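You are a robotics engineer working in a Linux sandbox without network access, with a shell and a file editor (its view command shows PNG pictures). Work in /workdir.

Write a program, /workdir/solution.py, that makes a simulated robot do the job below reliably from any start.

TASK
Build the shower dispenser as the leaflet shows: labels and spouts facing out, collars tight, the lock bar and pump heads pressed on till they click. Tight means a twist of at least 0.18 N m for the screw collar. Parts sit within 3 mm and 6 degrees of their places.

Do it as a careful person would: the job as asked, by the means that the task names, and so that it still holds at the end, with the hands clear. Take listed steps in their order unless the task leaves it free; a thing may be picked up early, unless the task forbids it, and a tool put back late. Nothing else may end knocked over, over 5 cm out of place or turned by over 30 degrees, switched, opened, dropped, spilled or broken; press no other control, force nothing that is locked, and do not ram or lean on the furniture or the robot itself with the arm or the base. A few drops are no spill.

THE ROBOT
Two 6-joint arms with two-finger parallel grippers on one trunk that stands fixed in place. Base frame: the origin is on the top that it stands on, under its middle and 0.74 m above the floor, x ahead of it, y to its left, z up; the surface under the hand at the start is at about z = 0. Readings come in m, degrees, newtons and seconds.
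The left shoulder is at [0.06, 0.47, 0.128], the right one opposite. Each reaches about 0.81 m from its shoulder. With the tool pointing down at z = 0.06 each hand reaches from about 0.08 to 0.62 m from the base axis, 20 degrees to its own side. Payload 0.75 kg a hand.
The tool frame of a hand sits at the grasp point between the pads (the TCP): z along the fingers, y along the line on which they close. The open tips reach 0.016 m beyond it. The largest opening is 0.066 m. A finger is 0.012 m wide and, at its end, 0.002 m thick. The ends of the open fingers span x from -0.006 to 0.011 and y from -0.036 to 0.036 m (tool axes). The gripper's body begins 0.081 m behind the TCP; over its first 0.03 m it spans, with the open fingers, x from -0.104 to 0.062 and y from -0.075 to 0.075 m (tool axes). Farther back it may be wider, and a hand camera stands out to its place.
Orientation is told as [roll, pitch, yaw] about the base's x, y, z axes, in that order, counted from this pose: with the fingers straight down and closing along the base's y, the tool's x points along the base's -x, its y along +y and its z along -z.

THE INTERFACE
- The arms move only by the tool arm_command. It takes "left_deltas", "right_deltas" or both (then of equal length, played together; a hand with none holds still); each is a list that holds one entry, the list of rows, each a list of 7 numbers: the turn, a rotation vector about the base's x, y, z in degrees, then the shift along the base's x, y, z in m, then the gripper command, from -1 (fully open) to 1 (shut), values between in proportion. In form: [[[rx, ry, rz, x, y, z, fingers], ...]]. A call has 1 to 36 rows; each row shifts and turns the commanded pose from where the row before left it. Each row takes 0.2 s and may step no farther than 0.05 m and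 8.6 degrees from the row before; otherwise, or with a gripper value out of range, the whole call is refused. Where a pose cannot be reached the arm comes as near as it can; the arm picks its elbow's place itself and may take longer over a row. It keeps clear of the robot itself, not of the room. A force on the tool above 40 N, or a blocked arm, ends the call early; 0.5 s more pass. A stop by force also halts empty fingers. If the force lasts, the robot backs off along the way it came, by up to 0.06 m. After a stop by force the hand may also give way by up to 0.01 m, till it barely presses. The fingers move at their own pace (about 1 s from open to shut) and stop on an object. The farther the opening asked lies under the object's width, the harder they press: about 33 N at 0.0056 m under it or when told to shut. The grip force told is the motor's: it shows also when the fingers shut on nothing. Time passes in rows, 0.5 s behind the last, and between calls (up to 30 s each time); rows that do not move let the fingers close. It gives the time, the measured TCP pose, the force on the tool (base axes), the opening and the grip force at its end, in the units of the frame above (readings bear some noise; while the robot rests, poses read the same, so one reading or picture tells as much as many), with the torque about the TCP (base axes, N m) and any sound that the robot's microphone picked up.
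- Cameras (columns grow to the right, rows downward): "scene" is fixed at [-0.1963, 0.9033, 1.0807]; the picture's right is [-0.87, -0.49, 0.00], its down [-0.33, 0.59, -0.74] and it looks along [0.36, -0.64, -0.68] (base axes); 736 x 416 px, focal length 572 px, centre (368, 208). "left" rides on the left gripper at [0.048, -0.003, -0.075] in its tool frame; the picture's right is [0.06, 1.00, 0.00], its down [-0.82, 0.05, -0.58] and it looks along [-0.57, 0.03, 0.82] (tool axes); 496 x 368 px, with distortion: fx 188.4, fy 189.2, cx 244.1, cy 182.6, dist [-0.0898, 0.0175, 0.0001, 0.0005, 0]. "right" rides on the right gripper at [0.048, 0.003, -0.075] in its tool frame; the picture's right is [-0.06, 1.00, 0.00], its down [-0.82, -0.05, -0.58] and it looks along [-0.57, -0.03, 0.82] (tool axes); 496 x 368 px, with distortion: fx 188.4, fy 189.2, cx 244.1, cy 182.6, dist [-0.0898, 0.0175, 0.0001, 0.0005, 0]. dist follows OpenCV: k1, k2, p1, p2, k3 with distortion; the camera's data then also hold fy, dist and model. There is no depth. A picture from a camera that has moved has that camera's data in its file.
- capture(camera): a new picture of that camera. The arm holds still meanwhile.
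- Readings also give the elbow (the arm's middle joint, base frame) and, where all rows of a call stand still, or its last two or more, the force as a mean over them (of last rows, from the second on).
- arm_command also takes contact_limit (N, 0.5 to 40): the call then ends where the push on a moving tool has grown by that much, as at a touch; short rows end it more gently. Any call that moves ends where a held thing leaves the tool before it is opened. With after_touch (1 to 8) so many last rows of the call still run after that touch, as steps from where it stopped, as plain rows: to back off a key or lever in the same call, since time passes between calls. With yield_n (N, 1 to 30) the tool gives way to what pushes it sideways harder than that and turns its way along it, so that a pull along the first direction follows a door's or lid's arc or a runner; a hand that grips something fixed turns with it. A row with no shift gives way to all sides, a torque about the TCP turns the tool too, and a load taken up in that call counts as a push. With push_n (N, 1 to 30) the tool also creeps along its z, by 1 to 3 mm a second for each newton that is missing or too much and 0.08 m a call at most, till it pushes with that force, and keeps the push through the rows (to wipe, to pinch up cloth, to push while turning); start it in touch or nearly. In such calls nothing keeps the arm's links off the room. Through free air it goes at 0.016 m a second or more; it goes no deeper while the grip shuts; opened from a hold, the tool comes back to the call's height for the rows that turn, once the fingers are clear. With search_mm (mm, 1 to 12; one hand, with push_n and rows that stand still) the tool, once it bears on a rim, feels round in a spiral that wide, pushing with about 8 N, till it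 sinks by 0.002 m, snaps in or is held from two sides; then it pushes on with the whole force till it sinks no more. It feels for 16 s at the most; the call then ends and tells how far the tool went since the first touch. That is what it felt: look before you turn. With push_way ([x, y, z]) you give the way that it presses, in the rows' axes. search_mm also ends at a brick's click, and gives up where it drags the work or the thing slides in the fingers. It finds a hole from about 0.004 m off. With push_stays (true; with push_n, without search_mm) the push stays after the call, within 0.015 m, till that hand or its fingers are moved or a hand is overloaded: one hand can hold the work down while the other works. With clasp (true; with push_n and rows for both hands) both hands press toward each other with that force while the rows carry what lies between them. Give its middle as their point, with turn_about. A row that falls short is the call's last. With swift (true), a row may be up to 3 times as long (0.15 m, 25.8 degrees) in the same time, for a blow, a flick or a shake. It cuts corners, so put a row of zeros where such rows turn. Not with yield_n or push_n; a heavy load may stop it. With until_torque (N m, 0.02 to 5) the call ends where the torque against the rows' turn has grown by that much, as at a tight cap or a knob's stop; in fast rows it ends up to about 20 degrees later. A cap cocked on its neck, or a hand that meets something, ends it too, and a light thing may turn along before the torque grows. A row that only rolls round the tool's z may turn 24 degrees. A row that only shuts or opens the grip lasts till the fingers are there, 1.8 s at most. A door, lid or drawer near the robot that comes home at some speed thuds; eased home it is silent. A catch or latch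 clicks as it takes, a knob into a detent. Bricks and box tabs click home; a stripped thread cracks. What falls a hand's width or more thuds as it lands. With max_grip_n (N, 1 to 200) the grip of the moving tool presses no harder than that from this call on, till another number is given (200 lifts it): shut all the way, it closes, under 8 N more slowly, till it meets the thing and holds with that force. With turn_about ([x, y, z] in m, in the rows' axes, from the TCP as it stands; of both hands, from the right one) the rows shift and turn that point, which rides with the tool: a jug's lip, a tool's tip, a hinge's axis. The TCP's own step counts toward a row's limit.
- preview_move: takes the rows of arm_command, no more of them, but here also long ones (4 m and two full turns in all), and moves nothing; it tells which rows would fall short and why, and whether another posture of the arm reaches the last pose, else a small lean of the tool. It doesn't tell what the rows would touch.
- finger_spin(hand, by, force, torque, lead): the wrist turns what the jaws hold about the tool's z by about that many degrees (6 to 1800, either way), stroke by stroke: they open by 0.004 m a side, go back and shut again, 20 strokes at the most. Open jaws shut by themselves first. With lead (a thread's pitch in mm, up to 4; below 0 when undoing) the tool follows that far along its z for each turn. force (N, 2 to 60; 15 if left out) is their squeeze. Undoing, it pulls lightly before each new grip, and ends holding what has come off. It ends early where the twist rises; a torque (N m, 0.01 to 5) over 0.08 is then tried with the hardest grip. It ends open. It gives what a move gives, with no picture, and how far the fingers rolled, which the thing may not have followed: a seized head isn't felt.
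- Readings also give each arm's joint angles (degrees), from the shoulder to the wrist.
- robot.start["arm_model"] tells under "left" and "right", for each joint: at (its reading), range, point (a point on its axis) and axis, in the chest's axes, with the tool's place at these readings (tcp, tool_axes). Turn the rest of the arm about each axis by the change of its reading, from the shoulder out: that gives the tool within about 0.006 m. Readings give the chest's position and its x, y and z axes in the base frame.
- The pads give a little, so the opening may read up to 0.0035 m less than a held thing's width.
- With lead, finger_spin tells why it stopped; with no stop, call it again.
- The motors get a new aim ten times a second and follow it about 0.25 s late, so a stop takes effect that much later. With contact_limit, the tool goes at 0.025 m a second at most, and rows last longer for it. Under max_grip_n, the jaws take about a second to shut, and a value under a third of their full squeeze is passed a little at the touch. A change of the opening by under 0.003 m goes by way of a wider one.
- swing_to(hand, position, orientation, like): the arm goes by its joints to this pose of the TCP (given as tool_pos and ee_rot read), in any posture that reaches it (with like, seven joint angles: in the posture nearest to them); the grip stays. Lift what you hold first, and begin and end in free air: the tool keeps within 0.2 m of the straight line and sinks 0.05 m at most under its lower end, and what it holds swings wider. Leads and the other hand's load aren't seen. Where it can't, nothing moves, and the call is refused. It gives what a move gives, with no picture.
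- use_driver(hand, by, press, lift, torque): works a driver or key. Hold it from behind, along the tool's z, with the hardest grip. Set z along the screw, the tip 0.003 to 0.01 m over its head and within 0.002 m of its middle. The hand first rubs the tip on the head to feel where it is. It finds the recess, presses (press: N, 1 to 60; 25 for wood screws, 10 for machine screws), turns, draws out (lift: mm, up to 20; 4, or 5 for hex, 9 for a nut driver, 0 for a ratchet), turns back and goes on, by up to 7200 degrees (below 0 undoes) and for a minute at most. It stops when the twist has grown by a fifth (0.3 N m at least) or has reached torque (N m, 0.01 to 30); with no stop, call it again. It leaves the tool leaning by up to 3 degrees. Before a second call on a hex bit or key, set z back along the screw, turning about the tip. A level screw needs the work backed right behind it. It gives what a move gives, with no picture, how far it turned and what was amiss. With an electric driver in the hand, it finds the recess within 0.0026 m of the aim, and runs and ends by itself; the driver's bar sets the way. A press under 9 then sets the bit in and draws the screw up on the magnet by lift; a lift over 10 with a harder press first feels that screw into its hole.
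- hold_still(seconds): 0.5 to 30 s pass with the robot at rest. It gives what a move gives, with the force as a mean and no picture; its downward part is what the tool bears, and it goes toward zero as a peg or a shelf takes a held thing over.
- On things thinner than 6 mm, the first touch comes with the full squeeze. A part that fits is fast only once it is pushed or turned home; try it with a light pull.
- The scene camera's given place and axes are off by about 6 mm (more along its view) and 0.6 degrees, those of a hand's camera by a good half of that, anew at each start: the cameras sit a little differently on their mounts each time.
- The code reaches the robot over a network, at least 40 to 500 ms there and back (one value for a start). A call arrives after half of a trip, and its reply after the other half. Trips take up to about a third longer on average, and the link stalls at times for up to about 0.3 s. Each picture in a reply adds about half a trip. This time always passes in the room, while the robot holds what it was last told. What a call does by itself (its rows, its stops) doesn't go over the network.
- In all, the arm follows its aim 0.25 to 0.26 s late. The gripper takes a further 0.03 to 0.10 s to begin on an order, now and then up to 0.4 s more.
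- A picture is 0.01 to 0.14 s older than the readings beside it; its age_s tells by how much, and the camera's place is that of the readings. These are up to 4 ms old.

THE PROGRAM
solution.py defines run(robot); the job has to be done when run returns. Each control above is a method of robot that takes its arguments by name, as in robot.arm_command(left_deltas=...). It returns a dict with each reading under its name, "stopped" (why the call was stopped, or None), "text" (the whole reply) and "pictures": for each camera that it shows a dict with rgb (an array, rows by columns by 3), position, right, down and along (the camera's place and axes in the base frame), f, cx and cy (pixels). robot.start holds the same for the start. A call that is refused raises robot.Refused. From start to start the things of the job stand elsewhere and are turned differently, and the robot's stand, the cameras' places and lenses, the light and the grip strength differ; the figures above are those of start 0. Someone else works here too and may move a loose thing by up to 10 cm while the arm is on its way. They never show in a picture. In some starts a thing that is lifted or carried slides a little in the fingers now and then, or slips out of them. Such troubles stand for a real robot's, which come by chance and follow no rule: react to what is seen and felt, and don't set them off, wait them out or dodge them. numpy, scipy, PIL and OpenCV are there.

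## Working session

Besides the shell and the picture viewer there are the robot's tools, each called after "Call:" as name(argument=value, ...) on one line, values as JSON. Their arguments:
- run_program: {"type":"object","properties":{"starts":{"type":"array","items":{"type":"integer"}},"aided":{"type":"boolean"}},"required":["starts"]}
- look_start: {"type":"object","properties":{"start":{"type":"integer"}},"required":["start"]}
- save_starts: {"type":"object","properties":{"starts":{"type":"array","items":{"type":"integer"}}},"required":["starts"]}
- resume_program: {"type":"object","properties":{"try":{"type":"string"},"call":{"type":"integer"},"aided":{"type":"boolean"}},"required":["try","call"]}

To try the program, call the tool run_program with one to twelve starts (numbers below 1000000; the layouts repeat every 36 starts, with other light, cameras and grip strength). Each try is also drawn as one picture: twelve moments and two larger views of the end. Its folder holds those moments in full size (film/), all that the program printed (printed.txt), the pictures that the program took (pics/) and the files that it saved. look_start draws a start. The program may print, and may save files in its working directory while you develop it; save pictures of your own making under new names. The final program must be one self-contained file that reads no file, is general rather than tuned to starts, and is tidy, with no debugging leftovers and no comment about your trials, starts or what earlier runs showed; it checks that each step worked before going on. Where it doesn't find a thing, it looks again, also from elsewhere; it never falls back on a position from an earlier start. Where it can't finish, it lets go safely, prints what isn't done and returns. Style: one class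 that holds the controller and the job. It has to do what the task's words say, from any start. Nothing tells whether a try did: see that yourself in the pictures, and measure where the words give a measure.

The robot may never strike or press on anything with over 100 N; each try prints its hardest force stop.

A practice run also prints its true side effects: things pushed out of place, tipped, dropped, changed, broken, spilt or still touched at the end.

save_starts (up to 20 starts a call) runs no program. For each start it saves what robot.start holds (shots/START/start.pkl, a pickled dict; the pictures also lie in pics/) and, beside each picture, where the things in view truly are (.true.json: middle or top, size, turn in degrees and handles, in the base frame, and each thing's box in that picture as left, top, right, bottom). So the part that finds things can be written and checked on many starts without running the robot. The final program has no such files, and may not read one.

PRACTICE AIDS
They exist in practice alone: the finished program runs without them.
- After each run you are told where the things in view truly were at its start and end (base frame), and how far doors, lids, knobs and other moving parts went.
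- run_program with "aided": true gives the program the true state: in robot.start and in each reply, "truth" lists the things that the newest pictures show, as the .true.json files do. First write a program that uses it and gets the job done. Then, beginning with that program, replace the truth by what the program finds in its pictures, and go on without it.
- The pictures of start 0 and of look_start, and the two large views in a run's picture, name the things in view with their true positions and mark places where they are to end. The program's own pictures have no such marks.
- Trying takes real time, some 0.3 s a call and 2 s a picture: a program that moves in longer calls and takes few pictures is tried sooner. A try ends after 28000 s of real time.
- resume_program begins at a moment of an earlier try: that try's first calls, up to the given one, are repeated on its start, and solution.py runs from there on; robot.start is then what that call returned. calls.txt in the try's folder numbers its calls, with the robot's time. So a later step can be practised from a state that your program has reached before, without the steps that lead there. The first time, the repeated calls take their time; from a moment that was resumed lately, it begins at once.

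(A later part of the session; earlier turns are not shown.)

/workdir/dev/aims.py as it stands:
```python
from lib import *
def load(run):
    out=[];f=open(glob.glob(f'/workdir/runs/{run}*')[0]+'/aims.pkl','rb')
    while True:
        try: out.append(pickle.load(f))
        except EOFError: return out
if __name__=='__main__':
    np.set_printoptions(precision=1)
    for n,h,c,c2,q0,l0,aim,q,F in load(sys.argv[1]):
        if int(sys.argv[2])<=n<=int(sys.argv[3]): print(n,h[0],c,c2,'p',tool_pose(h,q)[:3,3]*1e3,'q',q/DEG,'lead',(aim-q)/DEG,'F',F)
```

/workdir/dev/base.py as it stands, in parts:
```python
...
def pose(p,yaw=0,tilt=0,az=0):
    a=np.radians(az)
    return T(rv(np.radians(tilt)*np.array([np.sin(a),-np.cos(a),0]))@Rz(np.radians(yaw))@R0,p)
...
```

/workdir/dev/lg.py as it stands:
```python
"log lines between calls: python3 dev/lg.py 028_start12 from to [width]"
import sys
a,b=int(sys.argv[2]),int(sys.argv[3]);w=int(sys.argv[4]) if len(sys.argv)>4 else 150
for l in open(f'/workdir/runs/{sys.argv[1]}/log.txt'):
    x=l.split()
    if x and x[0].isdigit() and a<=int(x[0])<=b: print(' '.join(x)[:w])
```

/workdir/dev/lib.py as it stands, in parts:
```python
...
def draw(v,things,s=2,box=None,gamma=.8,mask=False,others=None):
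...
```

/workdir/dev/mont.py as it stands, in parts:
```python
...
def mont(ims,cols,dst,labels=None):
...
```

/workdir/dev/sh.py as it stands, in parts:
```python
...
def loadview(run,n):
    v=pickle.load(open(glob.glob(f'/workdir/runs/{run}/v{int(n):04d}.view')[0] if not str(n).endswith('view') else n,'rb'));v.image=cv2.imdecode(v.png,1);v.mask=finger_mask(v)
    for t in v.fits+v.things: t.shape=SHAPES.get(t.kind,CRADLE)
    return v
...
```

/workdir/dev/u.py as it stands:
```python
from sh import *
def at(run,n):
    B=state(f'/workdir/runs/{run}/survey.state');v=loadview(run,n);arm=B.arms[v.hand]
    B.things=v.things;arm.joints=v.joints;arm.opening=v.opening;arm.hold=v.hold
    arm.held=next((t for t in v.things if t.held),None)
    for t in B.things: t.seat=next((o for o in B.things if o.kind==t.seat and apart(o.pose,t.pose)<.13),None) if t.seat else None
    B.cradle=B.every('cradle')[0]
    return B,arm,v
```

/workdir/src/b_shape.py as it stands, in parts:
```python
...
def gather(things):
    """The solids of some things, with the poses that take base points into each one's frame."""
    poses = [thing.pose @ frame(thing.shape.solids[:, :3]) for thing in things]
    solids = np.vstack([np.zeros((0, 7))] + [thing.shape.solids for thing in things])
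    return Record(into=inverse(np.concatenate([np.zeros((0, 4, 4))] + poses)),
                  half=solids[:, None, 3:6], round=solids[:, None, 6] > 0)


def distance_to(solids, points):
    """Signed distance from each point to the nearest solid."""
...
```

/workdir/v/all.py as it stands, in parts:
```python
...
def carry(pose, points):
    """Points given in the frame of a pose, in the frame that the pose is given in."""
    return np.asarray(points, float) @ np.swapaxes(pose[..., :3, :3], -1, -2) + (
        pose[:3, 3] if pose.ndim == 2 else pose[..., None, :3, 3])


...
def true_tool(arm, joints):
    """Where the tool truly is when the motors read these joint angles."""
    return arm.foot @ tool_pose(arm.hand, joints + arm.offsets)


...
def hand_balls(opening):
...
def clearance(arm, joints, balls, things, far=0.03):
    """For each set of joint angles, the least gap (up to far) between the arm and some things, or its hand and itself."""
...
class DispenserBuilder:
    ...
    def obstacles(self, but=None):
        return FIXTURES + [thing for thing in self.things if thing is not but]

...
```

Call:
run_program(starts=[20,23,21,24,25,26,27,28], aided=true)

```text
start 20: the program ran to its end; ended at 1486 s after 882 calls; force stops 0; side effects: none; picture: runs/030_start20/film.png
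truly, at the start (base frame, m): orange dispenser bottle middle [0.353, 0.286, 0.071], turned 76.0 degrees; dip tube pump middle [0.395, -0.23, 0.094], turned -90.0 degrees; white dispenser bottle middle [0.442, 0.245, 0.071], turned -168.0 degrees; dip tube pump middle [0.395, -0.29, 0.094], turned -90.0 degrees; green dispenser bottle middle [0.389, 0.368, 0.071], turned -55.0 degrees; dip tube pump middle [0.395, -0.35, 0.094], turned -90.0 degrees; screw collar middle [0.404, 0.081, 0.009], turned 8.0 degrees; pump head middle [0.412, -0.022, 0.011], turned 129.0 degrees; screw collar middle [0.168, -0.344, 0.009], turned 162.0 degrees; pump head middle [0.087, -0.043, 0.011], turned 41.0 degrees; screw collar middle [0.491, -0.207, 0.009], turned -118.0 degrees; pump head middle [0.568, -0.37, 0.011], turned 40.0 degrees; lock bar middle [0.234, 0.422, 0.017], turned -91.0 degrees; leaflet middle [0.656, -0.036, 0.133], turned -87.0 degrees
truly, at the end (base frame, m): orange dispenser bottle middle [0.3, 0.068, 0.079], turned -93.0 degrees; dip tube pump middle [0.3, 0.068, 0.106], turned -52.0 degrees; white dispenser bottle middle [0.3, 0.0, 0.079], turned -92.0 degrees; green dispenser bottle middle [0.301, -0.067, 0.079], turned -92.0 degrees; dip tube pump middle [0.301, -0.068, 0.106], turned -47.0 degrees; screw collar middle [0.3, 0.068, 0.146], turned -17.0 degrees; pump head middle [0.287, 0.068, 0.186], turned -93.0 degrees; screw collar middle [0.301, -0.067, 0.146], turned -171.0 degrees; pump head middle [0.288, 0.0, 0.186], turned -92.0 degrees; screw collar middle [0.3, 0.0, 0.146], turned 80.0 degrees; pump head middle [0.288, -0.069, 0.185], turned -85.0 degrees; lock bar middle [0.3, 0.0, 0.137], turned -90.0 degrees
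Setback: the green slid in the fingers
Setback: the collar is not where it was
The dispenser is built.

start 23: the program ran to its end; ended at 1279 s after 747 calls; force stops 2, the hardest at 74 N; side effects: none; picture: runs/030_start23/film.png
truly, at the start (base frame, m): orange dispenser bottle middle [0.272, 0.094, 0.071], turned -106.0 degrees; dip tube pump middle [0.345, -0.38, 0.094], turned -90.0 degrees; white dispenser bottle middle [0.114, 0.123, 0.071], turned -132.0 degrees; dip tube pump middle [0.345, -0.44, 0.094], turned -90.0 degrees; green dispenser bottle middle [0.338, -0.114, 0.071], turned -37.0 degrees; dip tube pump middle [0.345, -0.5, 0.094], turned -90.0 degrees; screw collar middle [0.168, -0.39, 0.009], turned -169.0 degrees; pump head middle [0.287, -0.429, 0.011], turned 139.0 degrees; screw collar middle [0.468, -0.515, 0.009], turned 72.0 degrees; pump head middle [0.375, -0.586, 0.011], turned 138.0 degrees; screw collar middle [0.411, -0.316, 0.009], turned -6.0 degrees; pump head middle [0.33, -0.239, 0.011], turned -175.0 degrees; lock bar middle [0.16, 0.244, 0.012], turned 7.0 degrees
truly, at the end (base frame, m): orange dispenser bottle middle [0.25, -0.082, 0.079], turned -93.0 degrees; white dispenser bottle middle [0.25, -0.15, 0.079], turned -92.0 degrees; green dispenser bottle middle [0.25, -0.218, 0.079], turned -93.0 degrees; dip tube pump middle [0.25, -0.218, 0.106], turned -32.0 degrees; screw collar middle [0.25, -0.15, 0.146], turned 152.0 degrees; pump head middle [0.238, -0.151, 0.186], turned -88.0 degrees; screw collar middle [0.25, -0.218, 0.146], turned 117.0 degrees; pump head middle [0.238, -0.218, 0.186], turned -89.0 degrees; screw collar middle [0.25, -0.082, 0.146], turned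 38.0 degrees; pump head middle [0.238, -0.082, 0.186], turned -90.0 degrees; lock bar middle [0.25, -0.15, 0.137], turned 90.0 degrees
Setback: the white bottle's label was not found
The dispenser is built.

start 21: the program crashed; ended at 2511 s after 1448 calls; force stops 0; side effects: none; picture: runs/030_start21/film.png
truly, at the start (base frame, m): orange dispenser bottle middle [0.083, 0.074, 0.071], turned 41.0 degrees; dip tube pump middle [0.345, -0.18, 0.094], turned -90.0 degrees; white dispenser bottle middle [0.118, 0.265, 0.071], turned -81.0 degrees; dip tube pump middle [0.345, -0.24, 0.094], turned -90.0 degrees; green dispenser bottle middle [0.277, 0.366, 0.071], turned 95.0 degrees; dip tube pump middle [0.345, -0.3, 0.094], turned -90.0 degrees; screw collar middle [0.4, 0.062, 0.009], turned 4.0 degrees; pump head middle [0.104, -0.16, 0.011], turned 60.0 degrees; screw collar middle [0.412, -0.255, 0.009], turned 87.0 degrees; pump head middle [0.168, 0.0, 0.011], turned 168.0 degrees; screw collar middle [0.253, -0.373, 0.009], turned -81.0 degrees; pump head middle [0.019, -0.296, 0.011], turned 8.0 degrees; lock bar middle [0.377, 0.272, 0.003], turned 97.0 degrees; leaflet middle [0.587, 0.046, 0.133], turned -88.0 degrees
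truly, at the end (base frame, m): orange dispenser bottle middle [0.251, 0.118, 0.079], turned -90.0 degrees; dip tube pump middle [0.251, 0.119, 0.106], turned -45.0 degrees; white dispenser bottle middle [0.251, 0.051, 0.079], turned -90.0 degrees; dip tube pump middle [0.251, 0.052, 0.106], turned -59.0 degrees; green dispenser bottle middle [0.249, -0.017, 0.079], turned -90.0 degrees; dip tube pump middle [0.249, -0.017, 0.106], turned -50.0 degrees; screw collar middle [0.251, 0.118, 0.146], turned -16.0 degrees; pump head middle [0.101, -0.157, 0.011], turned 64.0 degrees; screw collar middle [0.249, -0.017, 0.146], turned 7.0 degrees; pump head middle [0.238, 0.118, 0.186], turned -88.0 degrees; screw collar middle [0.251, 0.051, 0.146], turned -94.0 degrees; pump head middle [0.019, -0.296, 0.011], turned 8.0 degrees; lock bar middle [0.25, 0.05, 0.137], turned -90.0 degrees
Setback: the collar is not where it was
Setback: the bar does not go into its place
Setback: the bar does not go into its place
Setback: the bar does not go into its place
Traceback (most recent call last):
  File "solution.py", line 1915, in traced
    try: step()
         ~~~~^^
  File "solution.py", line 1788, in fit_head
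    head = self.install("head", bay)
  File "solution.py", line 1710, in install
    self.pick(move.arm, thing, move.take)
    ~~~~~~~~~^^^^^^^^^^^^^^^^^^^^^^^^^^^^
  File "solution.py", line 1571, in pick
    raise Setback(f"the {thing.kind} slid in the fingers")
<run_path>.Setback: the head slid in the fingers

During handling of the above exception, another exception occurred:

Traceback (most recent call last):
  File "solution.py", line 1931, in run
    B=Dev(robot);B.build();B.save('end');B.robot.capture(camera='scene')
                 ~~~~~~~^^
  File "solution.py", line 1828, in build
    while steps and self.insist(steps[0][1]):
                    ~~~~~~~~~~~^^^^^^^^^^^^^
  File "solution.py", line 1920, in insist
    return super().insist(traced,*a)
           ~~~~~~~~~~~~~~^^^^^^^^^^^
  File "solution.py", line 1814, in insist
    step()
    ~~~~^^
  File "solution.py", line 1918, in traced
    if s.nf>=2 or s.reading['clock']>2400: s.save('end');raise RuntimeError('dev abort')
                                                         ^^^^^^^^^^^^^^^^^^^^^^^^^^^^^^^
RuntimeError: dev abort

start 24: the program ran to its end; ended at 2103 s after 1117 calls; force stops 0; side effects: none; picture: runs/030_start24/film.png
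truly, at the start (base frame, m): orange dispenser bottle middle [0.327, 0.405, 0.071], turned -180.0 degrees; dip tube pump middle [0.395, -0.13, 0.094], turned -90.0 degrees; white dispenser bottle middle [0.205, 0.398, 0.071], turned -98.0 degrees; dip tube pump middle [0.395, -0.19, 0.094], turned -90.0 degrees; green dispenser bottle middle [0.381, 0.241, 0.071], turned 19.0 degrees; dip tube pump middle [0.395, -0.25, 0.094], turned -90.0 degrees; screw collar middle [0.256, -0.31, 0.009], turned -54.0 degrees; pump head middle [0.418, 0.071, 0.011], turned 175.0 degrees; screw collar middle [0.503, -0.047, 0.009], turned 4.0 degrees; pump head middle [0.529, -0.163, 0.011], turned 64.0 degrees; screw collar middle [0.325, -0.14, 0.009], turned 105.0 degrees; pump head middle [0.049, -0.096, 0.011], turned -4.0 degrees; lock bar middle [0.174, 0.035, 0.003], turned -99.0 degrees; leaflet middle [0.587, 0.208, 0.133], turned -94.0 degrees
truly, at the end (base frame, m): orange dispenser bottle middle [0.3, 0.168, 0.079], turned -93.0 degrees; dip tube pump middle [0.3, 0.168, 0.106], turned -55.0 degrees; white dispenser bottle middle [0.301, 0.101, 0.079], turned -90.0 degrees; dip tube pump middle [0.3, 0.1, 0.106], turned -66.0 degrees; green dispenser bottle middle [0.3, 0.032, 0.079], turned -92.0 degrees; dip tube pump middle [0.3, 0.032, 0.106], turned -75.0 degrees; screw collar middle [0.3, 0.032, 0.146], turned -21.0 degrees; pump head middle [0.287, 0.169, 0.187], turned -91.0 degrees; screw collar middle [0.3, 0.168, 0.146], turned 143.0 degrees; pump head middle [0.287, 0.031, 0.186], turned -88.0 degrees; screw collar middle [0.301, 0.101, 0.146], turned 138.0 degrees; pump head middle [0.288, 0.1, 0.186], turned -89.0 degrees; lock bar middle [0.3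, 0.1, 0.137], turned 90.0 degrees; leaflet middle [0.587, 0.208, 0.133], turned -94.0 degrees
Setback: the bar slipped out of the fingers
Setback: the spout does not face out
The dispenser is built.

start 25: the program ran to its end; ended at 1754 s after 868 calls; force stops 0; side effects: none; picture: runs/030_start25/film.png
truly, at the start (base frame, m): orange dispenser bottle middle [0.01, 0.295, 0.071], turned -84.0 degrees; dip tube pump middle [0.345, -0.18, 0.094], turned -90.0 degrees; white dispenser bottle middle [0.378, 0.263, 0.071], turned 138.0 degrees; dip tube pump middle [0.345, -0.24, 0.094], turned -90.0 degrees; green dispenser bottle middle [0.29, 0.299, 0.071], turned 0.0 degrees; dip tube pump middle [0.345, -0.3, 0.094], turned -90.0 degrees; screw collar middle [0.074, 0.059, 0.009], turned -174.0 degrees; pump head middle [0.167, 0.109, 0.011], turned 65.0 degrees; screw collar middle [0.396, -0.15, 0.009], turned -103.0 degrees; pump head middle [0.174, -0.187, 0.011], turned 21.0 degrees; screw collar middle [0.413, -0.361, 0.009], turned -40.0 degrees; pump head middle [0.165, -0.064, 0.011], turned 89.0 degrees; lock bar middle [0.382, 0.441, 0.003], turned -170.0 degrees
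truly, at the end (base frame, m): orange dispenser bottle middle [0.251, 0.119, 0.079], turned -90.0 degrees; white dispenser bottle middle [0.25, 0.05, 0.079], turned -90.0 degrees; dip tube pump middle [0.25, 0.05, 0.106], turned -54.0 degrees; green dispenser bottle middle [0.25, -0.017, 0.079], turned -90.0 degrees; dip tube pump middle [0.251, -0.017, 0.106], turned -60.0 degrees; screw collar middle [0.251, 0.119, 0.146], turned 109.0 degrees; pump head middle [0.238, 0.118, 0.186], turned -88.0 degrees; screw collar middle [0.25, 0.05, 0.146], turned 164.0 degrees; pump head middle [0.238, -0.016, 0.186], turned -92.0 degrees; screw collar middle [0.25, -0.017, 0.146], turned 5.0 degrees; pump head middle [0.237, 0.05, 0.186], turned -91.0 degrees; lock bar middle [0.25, 0.05, 0.137], turned -90.0 degrees
Setback: the fingers came off the collar
The dispenser is built.

start 26: the program ran to its end; ended at 1765 s after 1035 calls; force stops 0; side effects: none; picture: runs/030_start26/film.png
truly, at the start (base frame, m): orange dispenser bottle middle [0.412, 0.377, 0.071], turned 171.0 degrees; dip tube pump middle [0.395, -0.13, 0.094], turned -90.0 degrees; white dispenser bottle middle [0.328, 0.431, 0.071], turned -102.0 degrees; dip tube pump middle [0.395, -0.19, 0.094], turned -90.0 degrees; green dispenser bottle middle [0.498, 0.539, 0.071], turned 4.0 degrees; dip tube pump middle [0.395, -0.25, 0.094], turned -90.0 degrees; screw collar middle [0.491, -0.079, 0.009], turned -117.0 degrees; pump head middle [0.448, 0.044, 0.011], turned -98.0 degrees; screw collar middle [0.168, -0.015, 0.009], turned -34.0 degrees; pump head middle [0.429, 0.164, 0.011], turned -84.0 degrees; screw collar middle [0.246, -0.267, 0.009], turned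 48.0 degrees; pump head middle [0.316, -0.146, 0.011], turned 60.0 degrees; lock bar middle [0.089, 0.214, 0.003], turned 93.0 degrees; leaflet middle [0.638, 0.023, 0.133], turned -92.0 degrees
truly, at the end (base frame, m): orange dispenser bottle middle [0.3, 0.168, 0.079], turned -92.0 degrees; dip tube pump middle [0.3, 0.168, 0.106], turned -94.0 degrees; white dispenser bottle middle [0.3, 0.1, 0.079], turned -92.0 degrees; dip tube pump middle [0.3, 0.1, 0.106], turned -20.0 degrees; green dispenser bottle middle [0.3, 0.032, 0.079], turned -93.0 degrees; dip tube pump middle [0.3, 0.032, 0.106], turned -63.0 degrees; screw collar middle [0.3, 0.1, 0.146], turned -68.0 degrees; pump head middle [0.288, 0.101, 0.186], turned -92.0 degrees; screw collar middle [0.3, 0.168, 0.146], turned -22.0 degrees; pump head middle [0.287, 0.167, 0.186], turned -88.0 degrees; screw collar middle [0.3, 0.032, 0.146], turned 101.0 degrees; pump head middle [0.287, 0.031, 0.186], turned -87.0 degrees; lock bar middle [0.3, 0.1, 0.137], turned 90.0 degrees
The dispenser is built.

start 27: the program ran to its end; ended at 1398 s after 761 calls; force stops 0; side effects: none; picture: runs/030_start27/film.png
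truly, at the start (base frame, m): orange dispenser bottle middle [0.398, 0.345, 0.071], turned -31.0 degrees; dip tube pump middle [0.395, -0.33, 0.094], turned -90.0 degrees; white dispenser bottle middle [0.275, 0.386, 0.071], turned -27.0 degrees; dip tube pump middle [0.395, -0.39, 0.094], turned -90.0 degrees; green dispenser bottle middle [0.399, -0.013, 0.071], turned 60.0 degrees; dip tube pump middle [0.395, -0.45, 0.094], turned -90.0 degrees; screw collar middle [0.442, -0.136, 0.009], turned -5.0 degrees; pump head middle [0.215, -0.531, 0.011], turned -96.0 degrees; screw collar middle [0.195, -0.142, 0.009], turned 12.0 degrees; pump head middle [0.24, -0.34, 0.011], turned -149.0 degrees; screw collar middle [0.303, -0.405, 0.009], turned 49.0 degrees; pump head middle [0.39, -0.091, 0.011], turned -5.0 degrees; lock bar middle [0.175, 0.186, 0.011], turned -28.0 degrees; leaflet middle [0.61, -0.109, 0.133], turned -96.0 degrees
truly, at the end (base frame, m): orange dispenser bottle middle [0.3, -0.032, 0.079], turned -93.0 degrees; dip tube pump middle [0.3, -0.032, 0.106], turned -50.0 degrees; white dispenser bottle middle [0.299, -0.099, 0.079], turned -90.0 degrees; dip tube pump middle [0.299, -0.099, 0.106], turned -92.0 degrees; green dispenser bottle middle [0.3, -0.168, 0.079], turned -93.0 degrees; dip tube pump middle [0.3, -0.168, 0.106], turned -18.0 degrees; screw collar middle [0.3, -0.032, 0.146], turned 4.0 degrees; pump head middle [0.288, -0.167, 0.186], turned -92.0 degrees; screw collar middle [0.299, -0.099, 0.146], turned -59.0 degrees; pump head middle [0.287, -0.099, 0.186], turned -91.0 degrees; screw collar middle [0.3, -0.168, 0.146], turned -54.0 degrees; pump head middle [0.288, -0.032, 0.186], turned -90.0 degrees; lock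 bar middle [0.3, -0.1, 0.137], turned 90.0 degrees
Setback: the bar slipped out of the fingers
The dispenser is built.

start 28: the program ran to its end; ended at 1436 s after 916 calls; force stops 0; side effects: none; picture: runs/030_start28/film.png
truly, at the start (base frame, m): orange dispenser bottle middle [0.064, 0.204, 0.071], turned 56.0 degrees; dip tube pump middle [0.395, -0.23, 0.094], turned -90.0 degrees; white dispenser bottle middle [0.114, 0.078, 0.071], turned 120.0 degrees; dip tube pump middle [0.395, -0.29, 0.094], turned -90.0 degrees; green dispenser bottle middle [0.427, 0.054, 0.071], turned 140.0 degrees; dip tube pump middle [0.395, -0.35, 0.094], turned -90.0 degrees; screw collar middle [0.243, -0.2, 0.009], turned 38.0 degrees; pump head middle [0.334, -0.338, 0.011], turned 140.0 degrees; screw collar middle [0.427, -0.112, 0.009], turned 115.0 degrees; screw collar middle [0.463, -0.047, 0.009], turned 131.0 degrees; pump head middle [0.218, -0.087, 0.011], turned 176.0 degrees; lock bar middle [0.399, 0.199, 0.01], turned -4.0 degrees
truly, at the end (base frame, m): orange dispenser bottle middle [0.3, 0.068, 0.079], turned -93.0 degrees; dip tube pump middle [0.3, 0.068, 0.106], turned -29.0 degrees; white dispenser bottle middle [0.301, 0.001, 0.079], turned -91.0 degrees; dip tube pump middle [0.3, 0.001, 0.106], turned -59.0 degrees; green dispenser bottle middle [0.301, -0.067, 0.079], turned -91.0 degrees; dip tube pump middle [0.301, -0.068, 0.106], turned -80.0 degrees; screw collar middle [0.301, -0.067, 0.146], turned 65.0 degrees; pump head middle [0.288, -0.068, 0.186], turned -89.0 degrees; screw collar middle [0.301, 0.001, 0.146], turned 117.0 degrees; pump head middle [0.288, 0.001, 0.186], turned -91.0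 degrees; screw collar middle [0.3, 0.068, 0.146], turned 141.0 degrees; pump head middle [0.287, 0.068, 0.186], turned -89.0 degrees; lock bar middle [0.3, 0.0, 0.137], turned -90.0 degrees
Setback: the fingers were held up over the collar
The dispenser is built.
```

```bash
cd /workdir/dev; grep -h "passed its limit" ../runs/030_start23/log.txt | cut -c1-160; n=$(grep -h "passed its limit" ../runs/030_start23/log.txt | head -1 | cut -d' ' -f1); python3 lg.py 030_start23 $((n-14)) $((n+25)) 150;  python3 aims.py 030_start23 $((n-6)) $((n+6)) | cut -c1-190
```

```text
673   # arm_command {'stopped': 'stopped in row 4 (right hand): the force on the tool passed its limit at 74 N (the readings are from after the stop)'}
675   # arm_command {'stopped': 'stopped in row 4 (right hand): the force on the tool passed its limit at 72 N (the readings are from after the stop)'}
659 lower (0.0 18.7) (0.4 5.4) [ 4. 5.6 11.6]
659 feel head True 0 (0.4 4.4) [-0.1 0.4 4.4]
660 press 10 [-0.3 -0.3 -2.1] [ 3.1 4.6 10. ]
661 # arm_command {'heard': 'snap'}
661 press 15 [ 0.2 -0. -2.8] [ 2.9 4.8 17.9]
665 sight/confirm head m0.67/67 [-0.3 -0.1 1.4] [-0.8 0.6 0.2] T [0.238, -0.082, 0.186] y-90 t2 z0.175 176.3
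665 look_at fit_head
667 sight/fit_head head m0.84/57 [-0. 0. -2.] [ 0.8 -0.3 -0.1] T [0.238, -0.082, 0.186] y-90 t2 z0.175 176.2
667 MOVE head right 2.4 l-10 y348 z13.0 l-10 y348 z13.0 t 1147
672 sight/reach_for head m0.93/59 [-0. 0. -0.] [ 0.2 -0.7 -0.1] T [0.287, -0.429, 0.011] y139 t0 z0.0 -0.3
673 # arm_command {'stopped': 'stopped in row 4 (right hand): the force on the tool passed its limit at 74 N (the readings are from after the stop)'}
674 sight/reach_for head m0.89/59 [-0. -0. -0.2] [-0.6 0.1 -0.1] T [0.287, -0.429, 0.011] y139 t0 z0.0 -0.4
675 # arm_command {'stopped': 'stopped in row 4 (right hand): the force on the tool passed its limit at 72 N (the readings are from after the stop)'}
684 lower (14.4 39.3) (0.3 -0.9) [0.1 0.1 3. ]
685 shut 23.0 32.9
687 held head m0.89/41 [-0.6 1. 0.8] [-0.3 -0.6 1.3] T [0.288, -0.43, 0.044] y141 t3 z0.033 33.6
691 held head m0.78/41 [-0.2 -0.1 -1.2] [ 0.5 -0.3 -0. ] T [0.277, -0.157, 0.235] y-88 t3 z0.223
691 sight/approach pump m0.72/61 [-0.1 -0.1 0. ] [-1. -1.1 0. ] T [0.25, -0.151, 0.106] y-34 t0 z0.024 150.0
693 held head m0.91/41 [ 0.4 4. -0.1] [-1.1 0.1 0.4] T [0.236, -0.152, 0.232] y-87 t3 z0.22
669 r follow sweep p [ 257.6 -454.8  207.3] q [  0.8 -37.1 126.9   3.7  81.3 138.4] lead [-0.1 -0.6  0.1  0.  -0.5  0.4] F [3.7 0.1 2.9]
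670 r follow sweep p [ 263.8 -450.7   88.3] q [  0.6 -31.6 147.6   6.2  52.5 133.7] lead [-0.9 -0.3  0.4  0.6 -0.6 -1.6] F [0.3 0.7 3.5]
671 r follow sweep p [ 279.  -440.7   60.9] q [  4.5 -22.4 147.    4.7  46.1 138.6] lead [-0.3 -0.6 -0.7  0.3  0.2 -0.6] F [-3.5 -1.3 -0.1]
673 r follow glide p [ 285.2 -437.4   60.3] q [  4.9 -22.6 147.7   5.5  43.  140.5] lead [-1.3  3.   1.8  0.7 -2.3 -4.2] F [-2.4  1.2  3.8]
675 r follow glide p [ 288.4 -435.8   60.3] q [  5.1 -22.6 148.    6.   41.5 141.4] lead [-1.4  4.6  2.5  0.5 -3.3 -5.4] F [ 1.6  1.6 -1.8]
676 r correct lower p [ 278.4 -442.1   58.5] q [  4.6 -22.9 148.    4.1  44.6 138.8] lead [-0.2  0.5  0.3  0.9 -0.9  0.6] F [ 1.7  1.  -0.1]
677 r correct lower p [ 275.  -442.9   53.1] q [  4.1 -22.1 148.6   4.7  44.2 137.8] lead [ 0.2  0.8  0.1  0.6 -1.   1.2] F [-0.5 -0.4  2.6]
678 r correct lower p [ 275.6 -442.9   47.7] q [  4.2 -20.9 148.9   4.7  43.  138.3] lead [ 0.1  0.7  0.1  1.  -1.   0.6] F [ 0.6 -0.3  3.1]
679 r correct lower p [ 275.6 -442.1   43. ] q [  4.2 -20.1 149.5   5.2  41.6 137.6] lead [ 0.2  0.8  0.   0.8 -1.   0.6] F [ 0.5 -0.4  3.4]
```

```bash
cd /workdir/dev; cat > t.py <<'E'
from u import *
B,arm,v=at('030_start23',672);things=B.obstacles()
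A=[];f=open('/workdir/runs/030_start23/aims.pkl','rb')
while 1:
    try: A.append(pickle.load(f))
    except EOFError: break
b=hand_balls(.0432)
for a in A:
    if a[0] in(669,670,671,673,675,676,677,678,680,684):
      for name,q in (('end',a[7]),('aim',a[6])):
        T=true_tool(arm,q);c=carry(T,b[:,:3]);g=np.array([distance_to(gather([t]),c)-b[:,3] for t in things]);i,k=np.unravel_index(g.argmin(),g.shape)
        print(a[0],name,T[:3,3]*1e3,things[i].kind,'%.1f'%(g.min()*1e3),b[k]*1e3,c[k]*1e3,'all %.1f'%(clearance(arm,q[None],b,things)[0]*1e3))
print([(t.kind,t.pose[:3,3]) for t in things if t.kind=='rack'])
mont([draw(loadview('030_start23',n),[t for t in things if t.kind=='rack'],1.6,gamma=.6) for n in (672,674)],2,'/workdir/v/a.png',['672','674'])
E
python3 t.py; sed -n '/^def rack_shape/,/^def /p' ../src/b_shape.py; grep -A3 "^673\|^ *673" ../runs/030_start23/calls.txt | cut -c1-600 | head -5
```

```text
669 end [ 254.71 -451.39  205.96] rack 71.1 [ 8.65 22.78 15.5   1.18] [ 277.4  -462.85  192.24] all 30.0
669 aim [ 255.28 -451.67  207.7 ] rack 72.4 [ 8.65 22.78 15.5   1.18] [ 278.09 -463.31  194.35] all 30.0
670 end [ 260.94 -447.94   87.02] fixture 15.7 [ -84.   -9. -122.   36.] [ 167.98 -505.62  187.29] all 15.7
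670 aim [ 261.21 -449.62   86.37] fixture 15.3 [ -84.   -9. -122.   36.] [ 167.36 -508.08  185.35] all 15.3
671 end [ 275.75 -438.74   59.71] rack 8.0 [ 50.   0. -87.  19.] [ 302.69 -417.77  154.07] all 8.0
671 aim [ 280.02 -438.99   65.08] rack 9.0 [ 15.59  36.1  -62.     9.5 ] [ 304.   -464.99  129.42] all 9.0
673 end [ 282.01 -435.76   59.02] rack 6.2 [ 50.   0. -87.  19.] [ 305.99 -417.3   154.69] all 6.2
673 aim [ 274.68 -440.52   40.6 ] rack 2.1 [ 50.   0. -87.  19.] [ 301.41 -420.26  135.18] all 2.1
675 end [ 285.26 -434.31   58.97] rack 5.5 [ 50.   0. -87.  19.] [ 307.68 -417.29  155.29] all 5.5
675 aim [ 274.11 -440.38   31.51] rack 2.7 [ 50.   0. -87.  19.] [ 300.9  -420.2   126.09] all 2.7
676 end [ 275.1  -440.27   57.2 ] rack 8.3 [ 50.   0. -87.  19.] [ 300.44 -418.46  151.81] all 8.3
676 aim [ 275.53 -439.17   54.22] rack 5.9 [ 50.   0. -87.  19.] [ 301.47 -419.2   149.07] all 5.9
677 end [ 271.75 -440.98   51.9 ] rack 7.2 [ 50.   0. -87.  19.] [ 298.48 -419.52  146.2 ] all 7.2
677 aim [ 273.69 -439.03   49.3 ] rack 4.1 [ 50.   0. -87.  19.] [ 300.87 -419.15  143.83] all 4.1
678 end [ 272.32 -441.07   46.52] rack 4.2 [ 50.   0. -87.  19.] [ 299.86 -419.69  140.61] all 4.2
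678 aim [ 274.19 -438.45   44.3 ] rack 1.8 [ 50.   0. -87.  19.] [ 301.92 -418.95  138.75] all 1.8
680 end [ 272.42 -439.63   37.67] rack 3.4 [ 50.   0. -87.  19.] [ 300.1  -418.09  131.69] all 3.4
680 aim [ 274.39 -437.69   34.33] rack 1.5 [ 50.   0. -87.  19.] [ 302.02 -417.92  128.75] all 1.5
684 end [ 272.36 -440.18   19.03] fixture 2.3 [ -1.17 -22.78  15.5    1.18] [ 259.88 -421.16    3.44] all 2.3
684 aim [ 274.05 -438.91   17.26] fixture 0.5 [-1.17 22.78 15.5   1.18] [ 288.54 -456.47    1.69] all 0.5
[('rack', array([ 0.34, -0.44, -0.  ]))]
def rack_shape():
    edges = [rectangle(0.02, 0.095, RACK_TOP, 4, 16)]
    edges += [line((x, y, 0.005), (x, y, 0.13), 6) for x in (-0.02, 0.02) for y in (-0.095, 0.095)]
    solids = [block(0.02, 0.095, RACK_TOP - 0.008, RACK_TOP)] + [block(0.02, 0.00475, 0, RACK_TOP, y=y) for y in (-0.09025, 0.09025)]
    probes = [(lattice([-0.014, 0.014], [-0.088, -0.03, 0.03, 0.088], [RACK_TOP]), "wood", 2),
              (lattice([-0.012, 0.012], [-0.09, 0.09], [0.02, 0.07]), "wood", 1),
              (lattice([-0.04, 0.04], [-0.06, 0, 0.06], [RACK_TOP]), "not wood", 1)]
    return shape(edges, solids, probes, [(circle(RACK_TOP, 0.018, 6), "wood", 1), (circle(RACK_TOP, 0.006, 3), "pale", 1)], np.pi, 45, 0.004, 400)


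def collar_shape():
673 1165.1 s arm_command
674 1165.2 s capture
675 1167.1 s arm_command
676 1168.3 s arm_command
```

View /workdir/v/a.png

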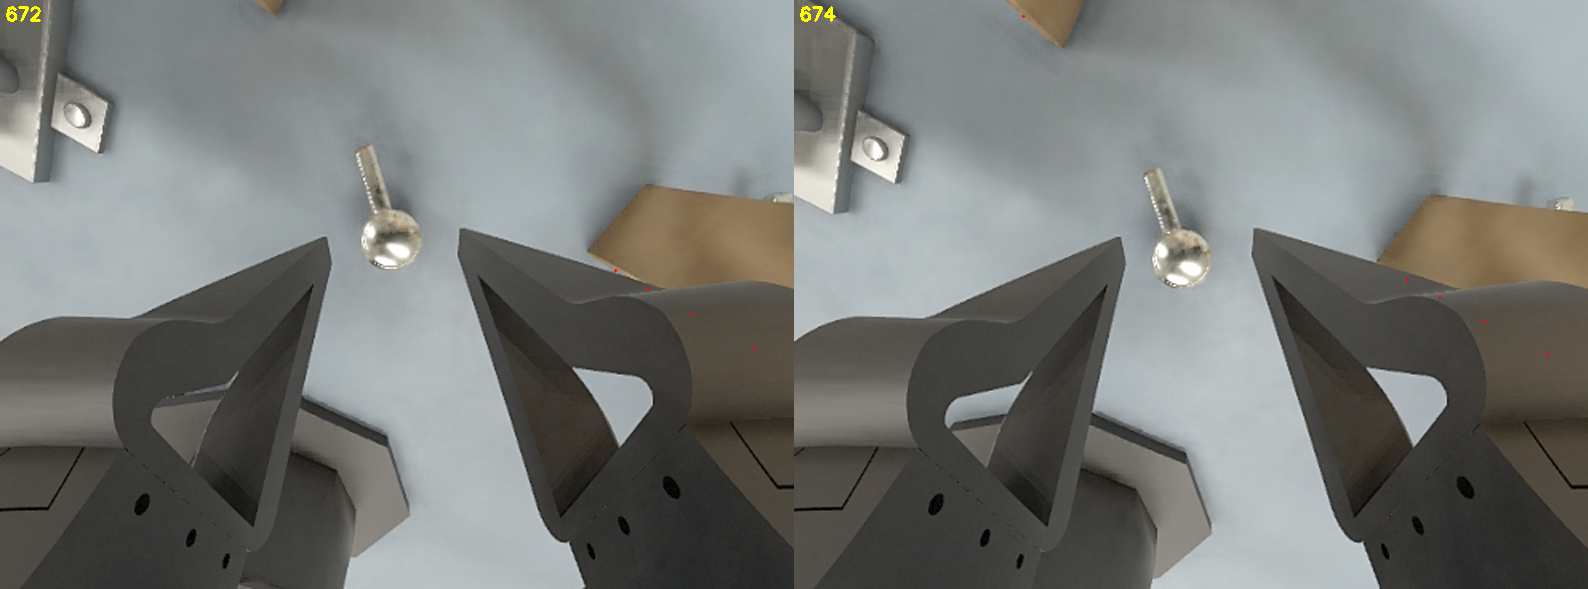

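```bash
cd /workdir/dev; grep -h "MOVE bar\|MOVE head\|SETBACK" ../runs/030_start21/log.txt | cut -c1-110; n=$(grep -h "MOVE bar" ../runs/030_start21/log.txt | head -1 | cut -d' ' -f1); python3 lg.py 030_start21 $n $((n+130)) 140 | head -60
```

```text
562 SETBACK the collar is not where it was 1031.3
654 MOVE bar left 6.4 l-0 y270 z8.5 l-0 y270 z8.5 RELAY [189.6 369.2  13.5] t 1208
678 MOVE bar left 3.3 l-30 y270 z-2.0 l-30 y90 z-2.0  t 1256
763 SETBACK the bar does not go into its place 1412.5
778 MOVE bar left 3.5 l-30 y270 z-2.0 l-30 y90 z-2.0  t 1448
1195 SETBACK the bar does not go into its place 2059.6
1210 MOVE bar left 3.8 l-30 y270 z-2.0 l-30 y90 z-2.0  t 2097
1330 SETBACK the bar does not go into its place 2297.5
1345 MOVE bar left 3.5 l-30 y270 z-2.0 l-30 y90 z-2.0  t 2334
1388 MOVE head left 1.2 l-10 y322 z13.0 l-10 y322 z13.0  t 2406
1425 MOVE head right 1.2 l-20 y204 z13.0 l-20 y204 z13.0  t 2471
1448 SETBACK the head slid in the fingers 2510.0
654 sight/confirm collar m0.92/55 [ 0.5 0.2 -2. ] [-0.3 -0.4 -0.4] T [0.25, -0.018, 0.146] y3 t0 z0.137 137.2
654 MOVE bar left 6.4 l-0 y270 z8.5 l-0 y270 z8.5 RELAY [189.6 369.2 13.5] t 1208
659 sight/reach_for bar m0.93/72 [-0.3 -0.1 -0.1] [-0.1 0.3 -0.2] T [0.377, 0.272, 0.003] y97 t0 z0.0 -0.3
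661 sight/reach_for bar m0.90/72 [-0. -0.1 -0. ] [-0.2 -0.1 0.2] T [0.377, 0.272, 0.003] y97 t0 z0.0 -0.0
664 lower (3.1 10.5) (0.1 -0.9) [ 1.1 -1.1 6.2]
665 shut 54.0 26.8
667 held bar m0.86/67 [0.6 0.2 0.2] [-0.4 -0. 1.4] T [0.378, 0.27, 0.031] y97 t0 z0.028 29.5
669 held bar m0.81/67 [-0. 0. -0.1] [0. 0. 0.] T [0.194, 0.371, 0.059] y89 t0 z0.056 57.3
674 lower (2.4 15.1) (0.4 2.8) [-5.9 4.7 24.6]
678 sight/confirm bar m0.88/72 [-0.3 -0. -0.7] [ 0.6 0.5 -0. ] T [0.191, 0.37, 0.017] y89 t0 z0.014 13.4
678 MOVE bar left 3.3 l-30 y270 z-2.0 l-30 y90 z-2.0 t 1256
680 sight/reach_for bar m0.96/98 [ 0.2 -0. 0.1] [ 0.1 -0.1 0.9] T [0.191, 0.37, 0.017] y89 t0 z0.014 14.4
682 sight/reach_for bar m0.80/92 [-0.2 -0.2 0. ] [ 0.1 0.1 -0.1] T [0.191, 0.37, 0.017] y89 t0 z0.014 14.3
686 lower (1.0 11.0) (0.2 -1.0) [-0.3 -0.9 1.7]
687 shut 53.4 26.7
689 held bar m0.75/63 [-8.1 0. -0.3] [-0.1 -0.9 0.7] T [0.192, 0.37, 0.047] y89 t7 z0.027 44.3
694 held bar m0.75/62 [-0.1 0.1 0.2] [-0. 0.2 -0.2] T [0.251, 0.089, 0.208] y-90 t1 z0.204
694 sight/approach cradle m0.76/47 [ 0. -0.1 0. ] [0.1 0.7 0.1] 0.1
696 held bar m0.74/62 [0.3 0.2 0.1] [-0.1 -0. 0.2] T [0.251, 0.05, 0.203] y-90 t0 z0.199
708 lower (0.6 27.8) (1.0 1.8) [ 0.3 1.2 10.5]
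708 feel bar True 0 (1.0 0.8) [ 0.2 -0.2 0.8]
709 press 10 [-0.1 -0.1 -0. ] [ 0.4 -0.2 10.2]
710 press 15 [ 0.2 -0.2 0.1] [-0.2 4.2 14.2]
711 press 19 [ 0.2 -0.6 0. ] [-2.1 6.4 18.6]
715 held bar m0.74/62 [0.6 0.2 0.3] [ 0. 1.1 -0.1] T [0.249, 0.092, 0.205] y-90 t1 z0.2
715 sight/approach cradle m0.62/42 [ 0. -0. 0.] [-0.1 -0.2 -0.5] -0.5
717 held bar m0.75/63 [0.1 0.1 0.1] [-0. 0.1 -0.1] T [0.25, 0.049, 0.203] y-90 t0 z0.199 199.4
723 lower (0.7 27.7) (0.9 10.7) [-1.7 7.5 9.2]
730 lower (0.8 13.0) (1.6 11.3) [-3.6 8.8 9.4]
740 lower (1.1 14.9) (1.0 2.2) [0. 0.4 5.6]
740 feel bar True 17 (0.9 9.7) [-1.6 0. 1.2]
741 press 10 [ 0.2 -0.5 0. ] [0.1 1.2 9.1]
742 press 15 [ 0.2 -0.4 0.2] [-0.6 3.1 16.6]
743 press 19 [-0.3 -0.3 0.1] [-1. 4.6 19.2]
747 held bar m0.77/64 [0.4 0.2 0.4] [-0.1 0.8 -0.1] T [0.251, 0.09, 0.205] y-90 t1 z0.2
747 sight/approach cradle m0.72/43 [ 0. -0.1 0. ] [-0.1 0.7 -0.3] -0.3
749 held bar m0.71/71 [0.6 0.4 0.3] [-0.1 -0.1 0.3] T [0.25, 0.049, 0.203] y-90 t0 z0.199
758 lower (0.4 27.7) (0.9 2.5) [-0.5 1.3 8.2]
758 feel bar True 0 (0.9 1.5) [-0.2 0.1 1.5]
759 press 10 [-0.1 -0.3 -0. ] [ 0.5 1.7 11.2]
760 press 15 [ 0.3 -0.2 -0.3] [-0.5 4.4 15.3]
761 press 19 [ 0.2 -0.5 0. ] [-0.6 6.9 18.2]
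763 SETBACK the bar does not go into its place 1412.5
768 held bar m0.81/67 [ 1. 0.4 -0.7] [-0.1 1.2 -4.7] T [0.192, 0.37, 0.055] y89 t2 z0.049 52.5
774 lower (1.5 14.6) (0.8 2.6) [-1.6 -4.4 22.3]
778 sight/confirm bar m0.90/97 [-0.1 -0.3 0.3] [0.6 0.1 1. ] T [0.191, 0.37, 0.017] y90 t0 z0.014 14.5
778 MOVE bar left 3.5 l-30 y270 z-2.0 l-30 y90 z-2.0 t 1448
780 sight/reach_for bar m0.94/98 [ 0.1 0.2 -0. ] [-0.1 0.3 0.1] T [0.191, 0.37, 0.017] y90 t0 z0.014 14.6
782 sight/reach_for bar m0.80/90 [-0.2 0. 0. ] [ 0.1 -0.3 -0.7] T [0.191, 0.37, 0.017] y90 t0 z0.014 13.9
```

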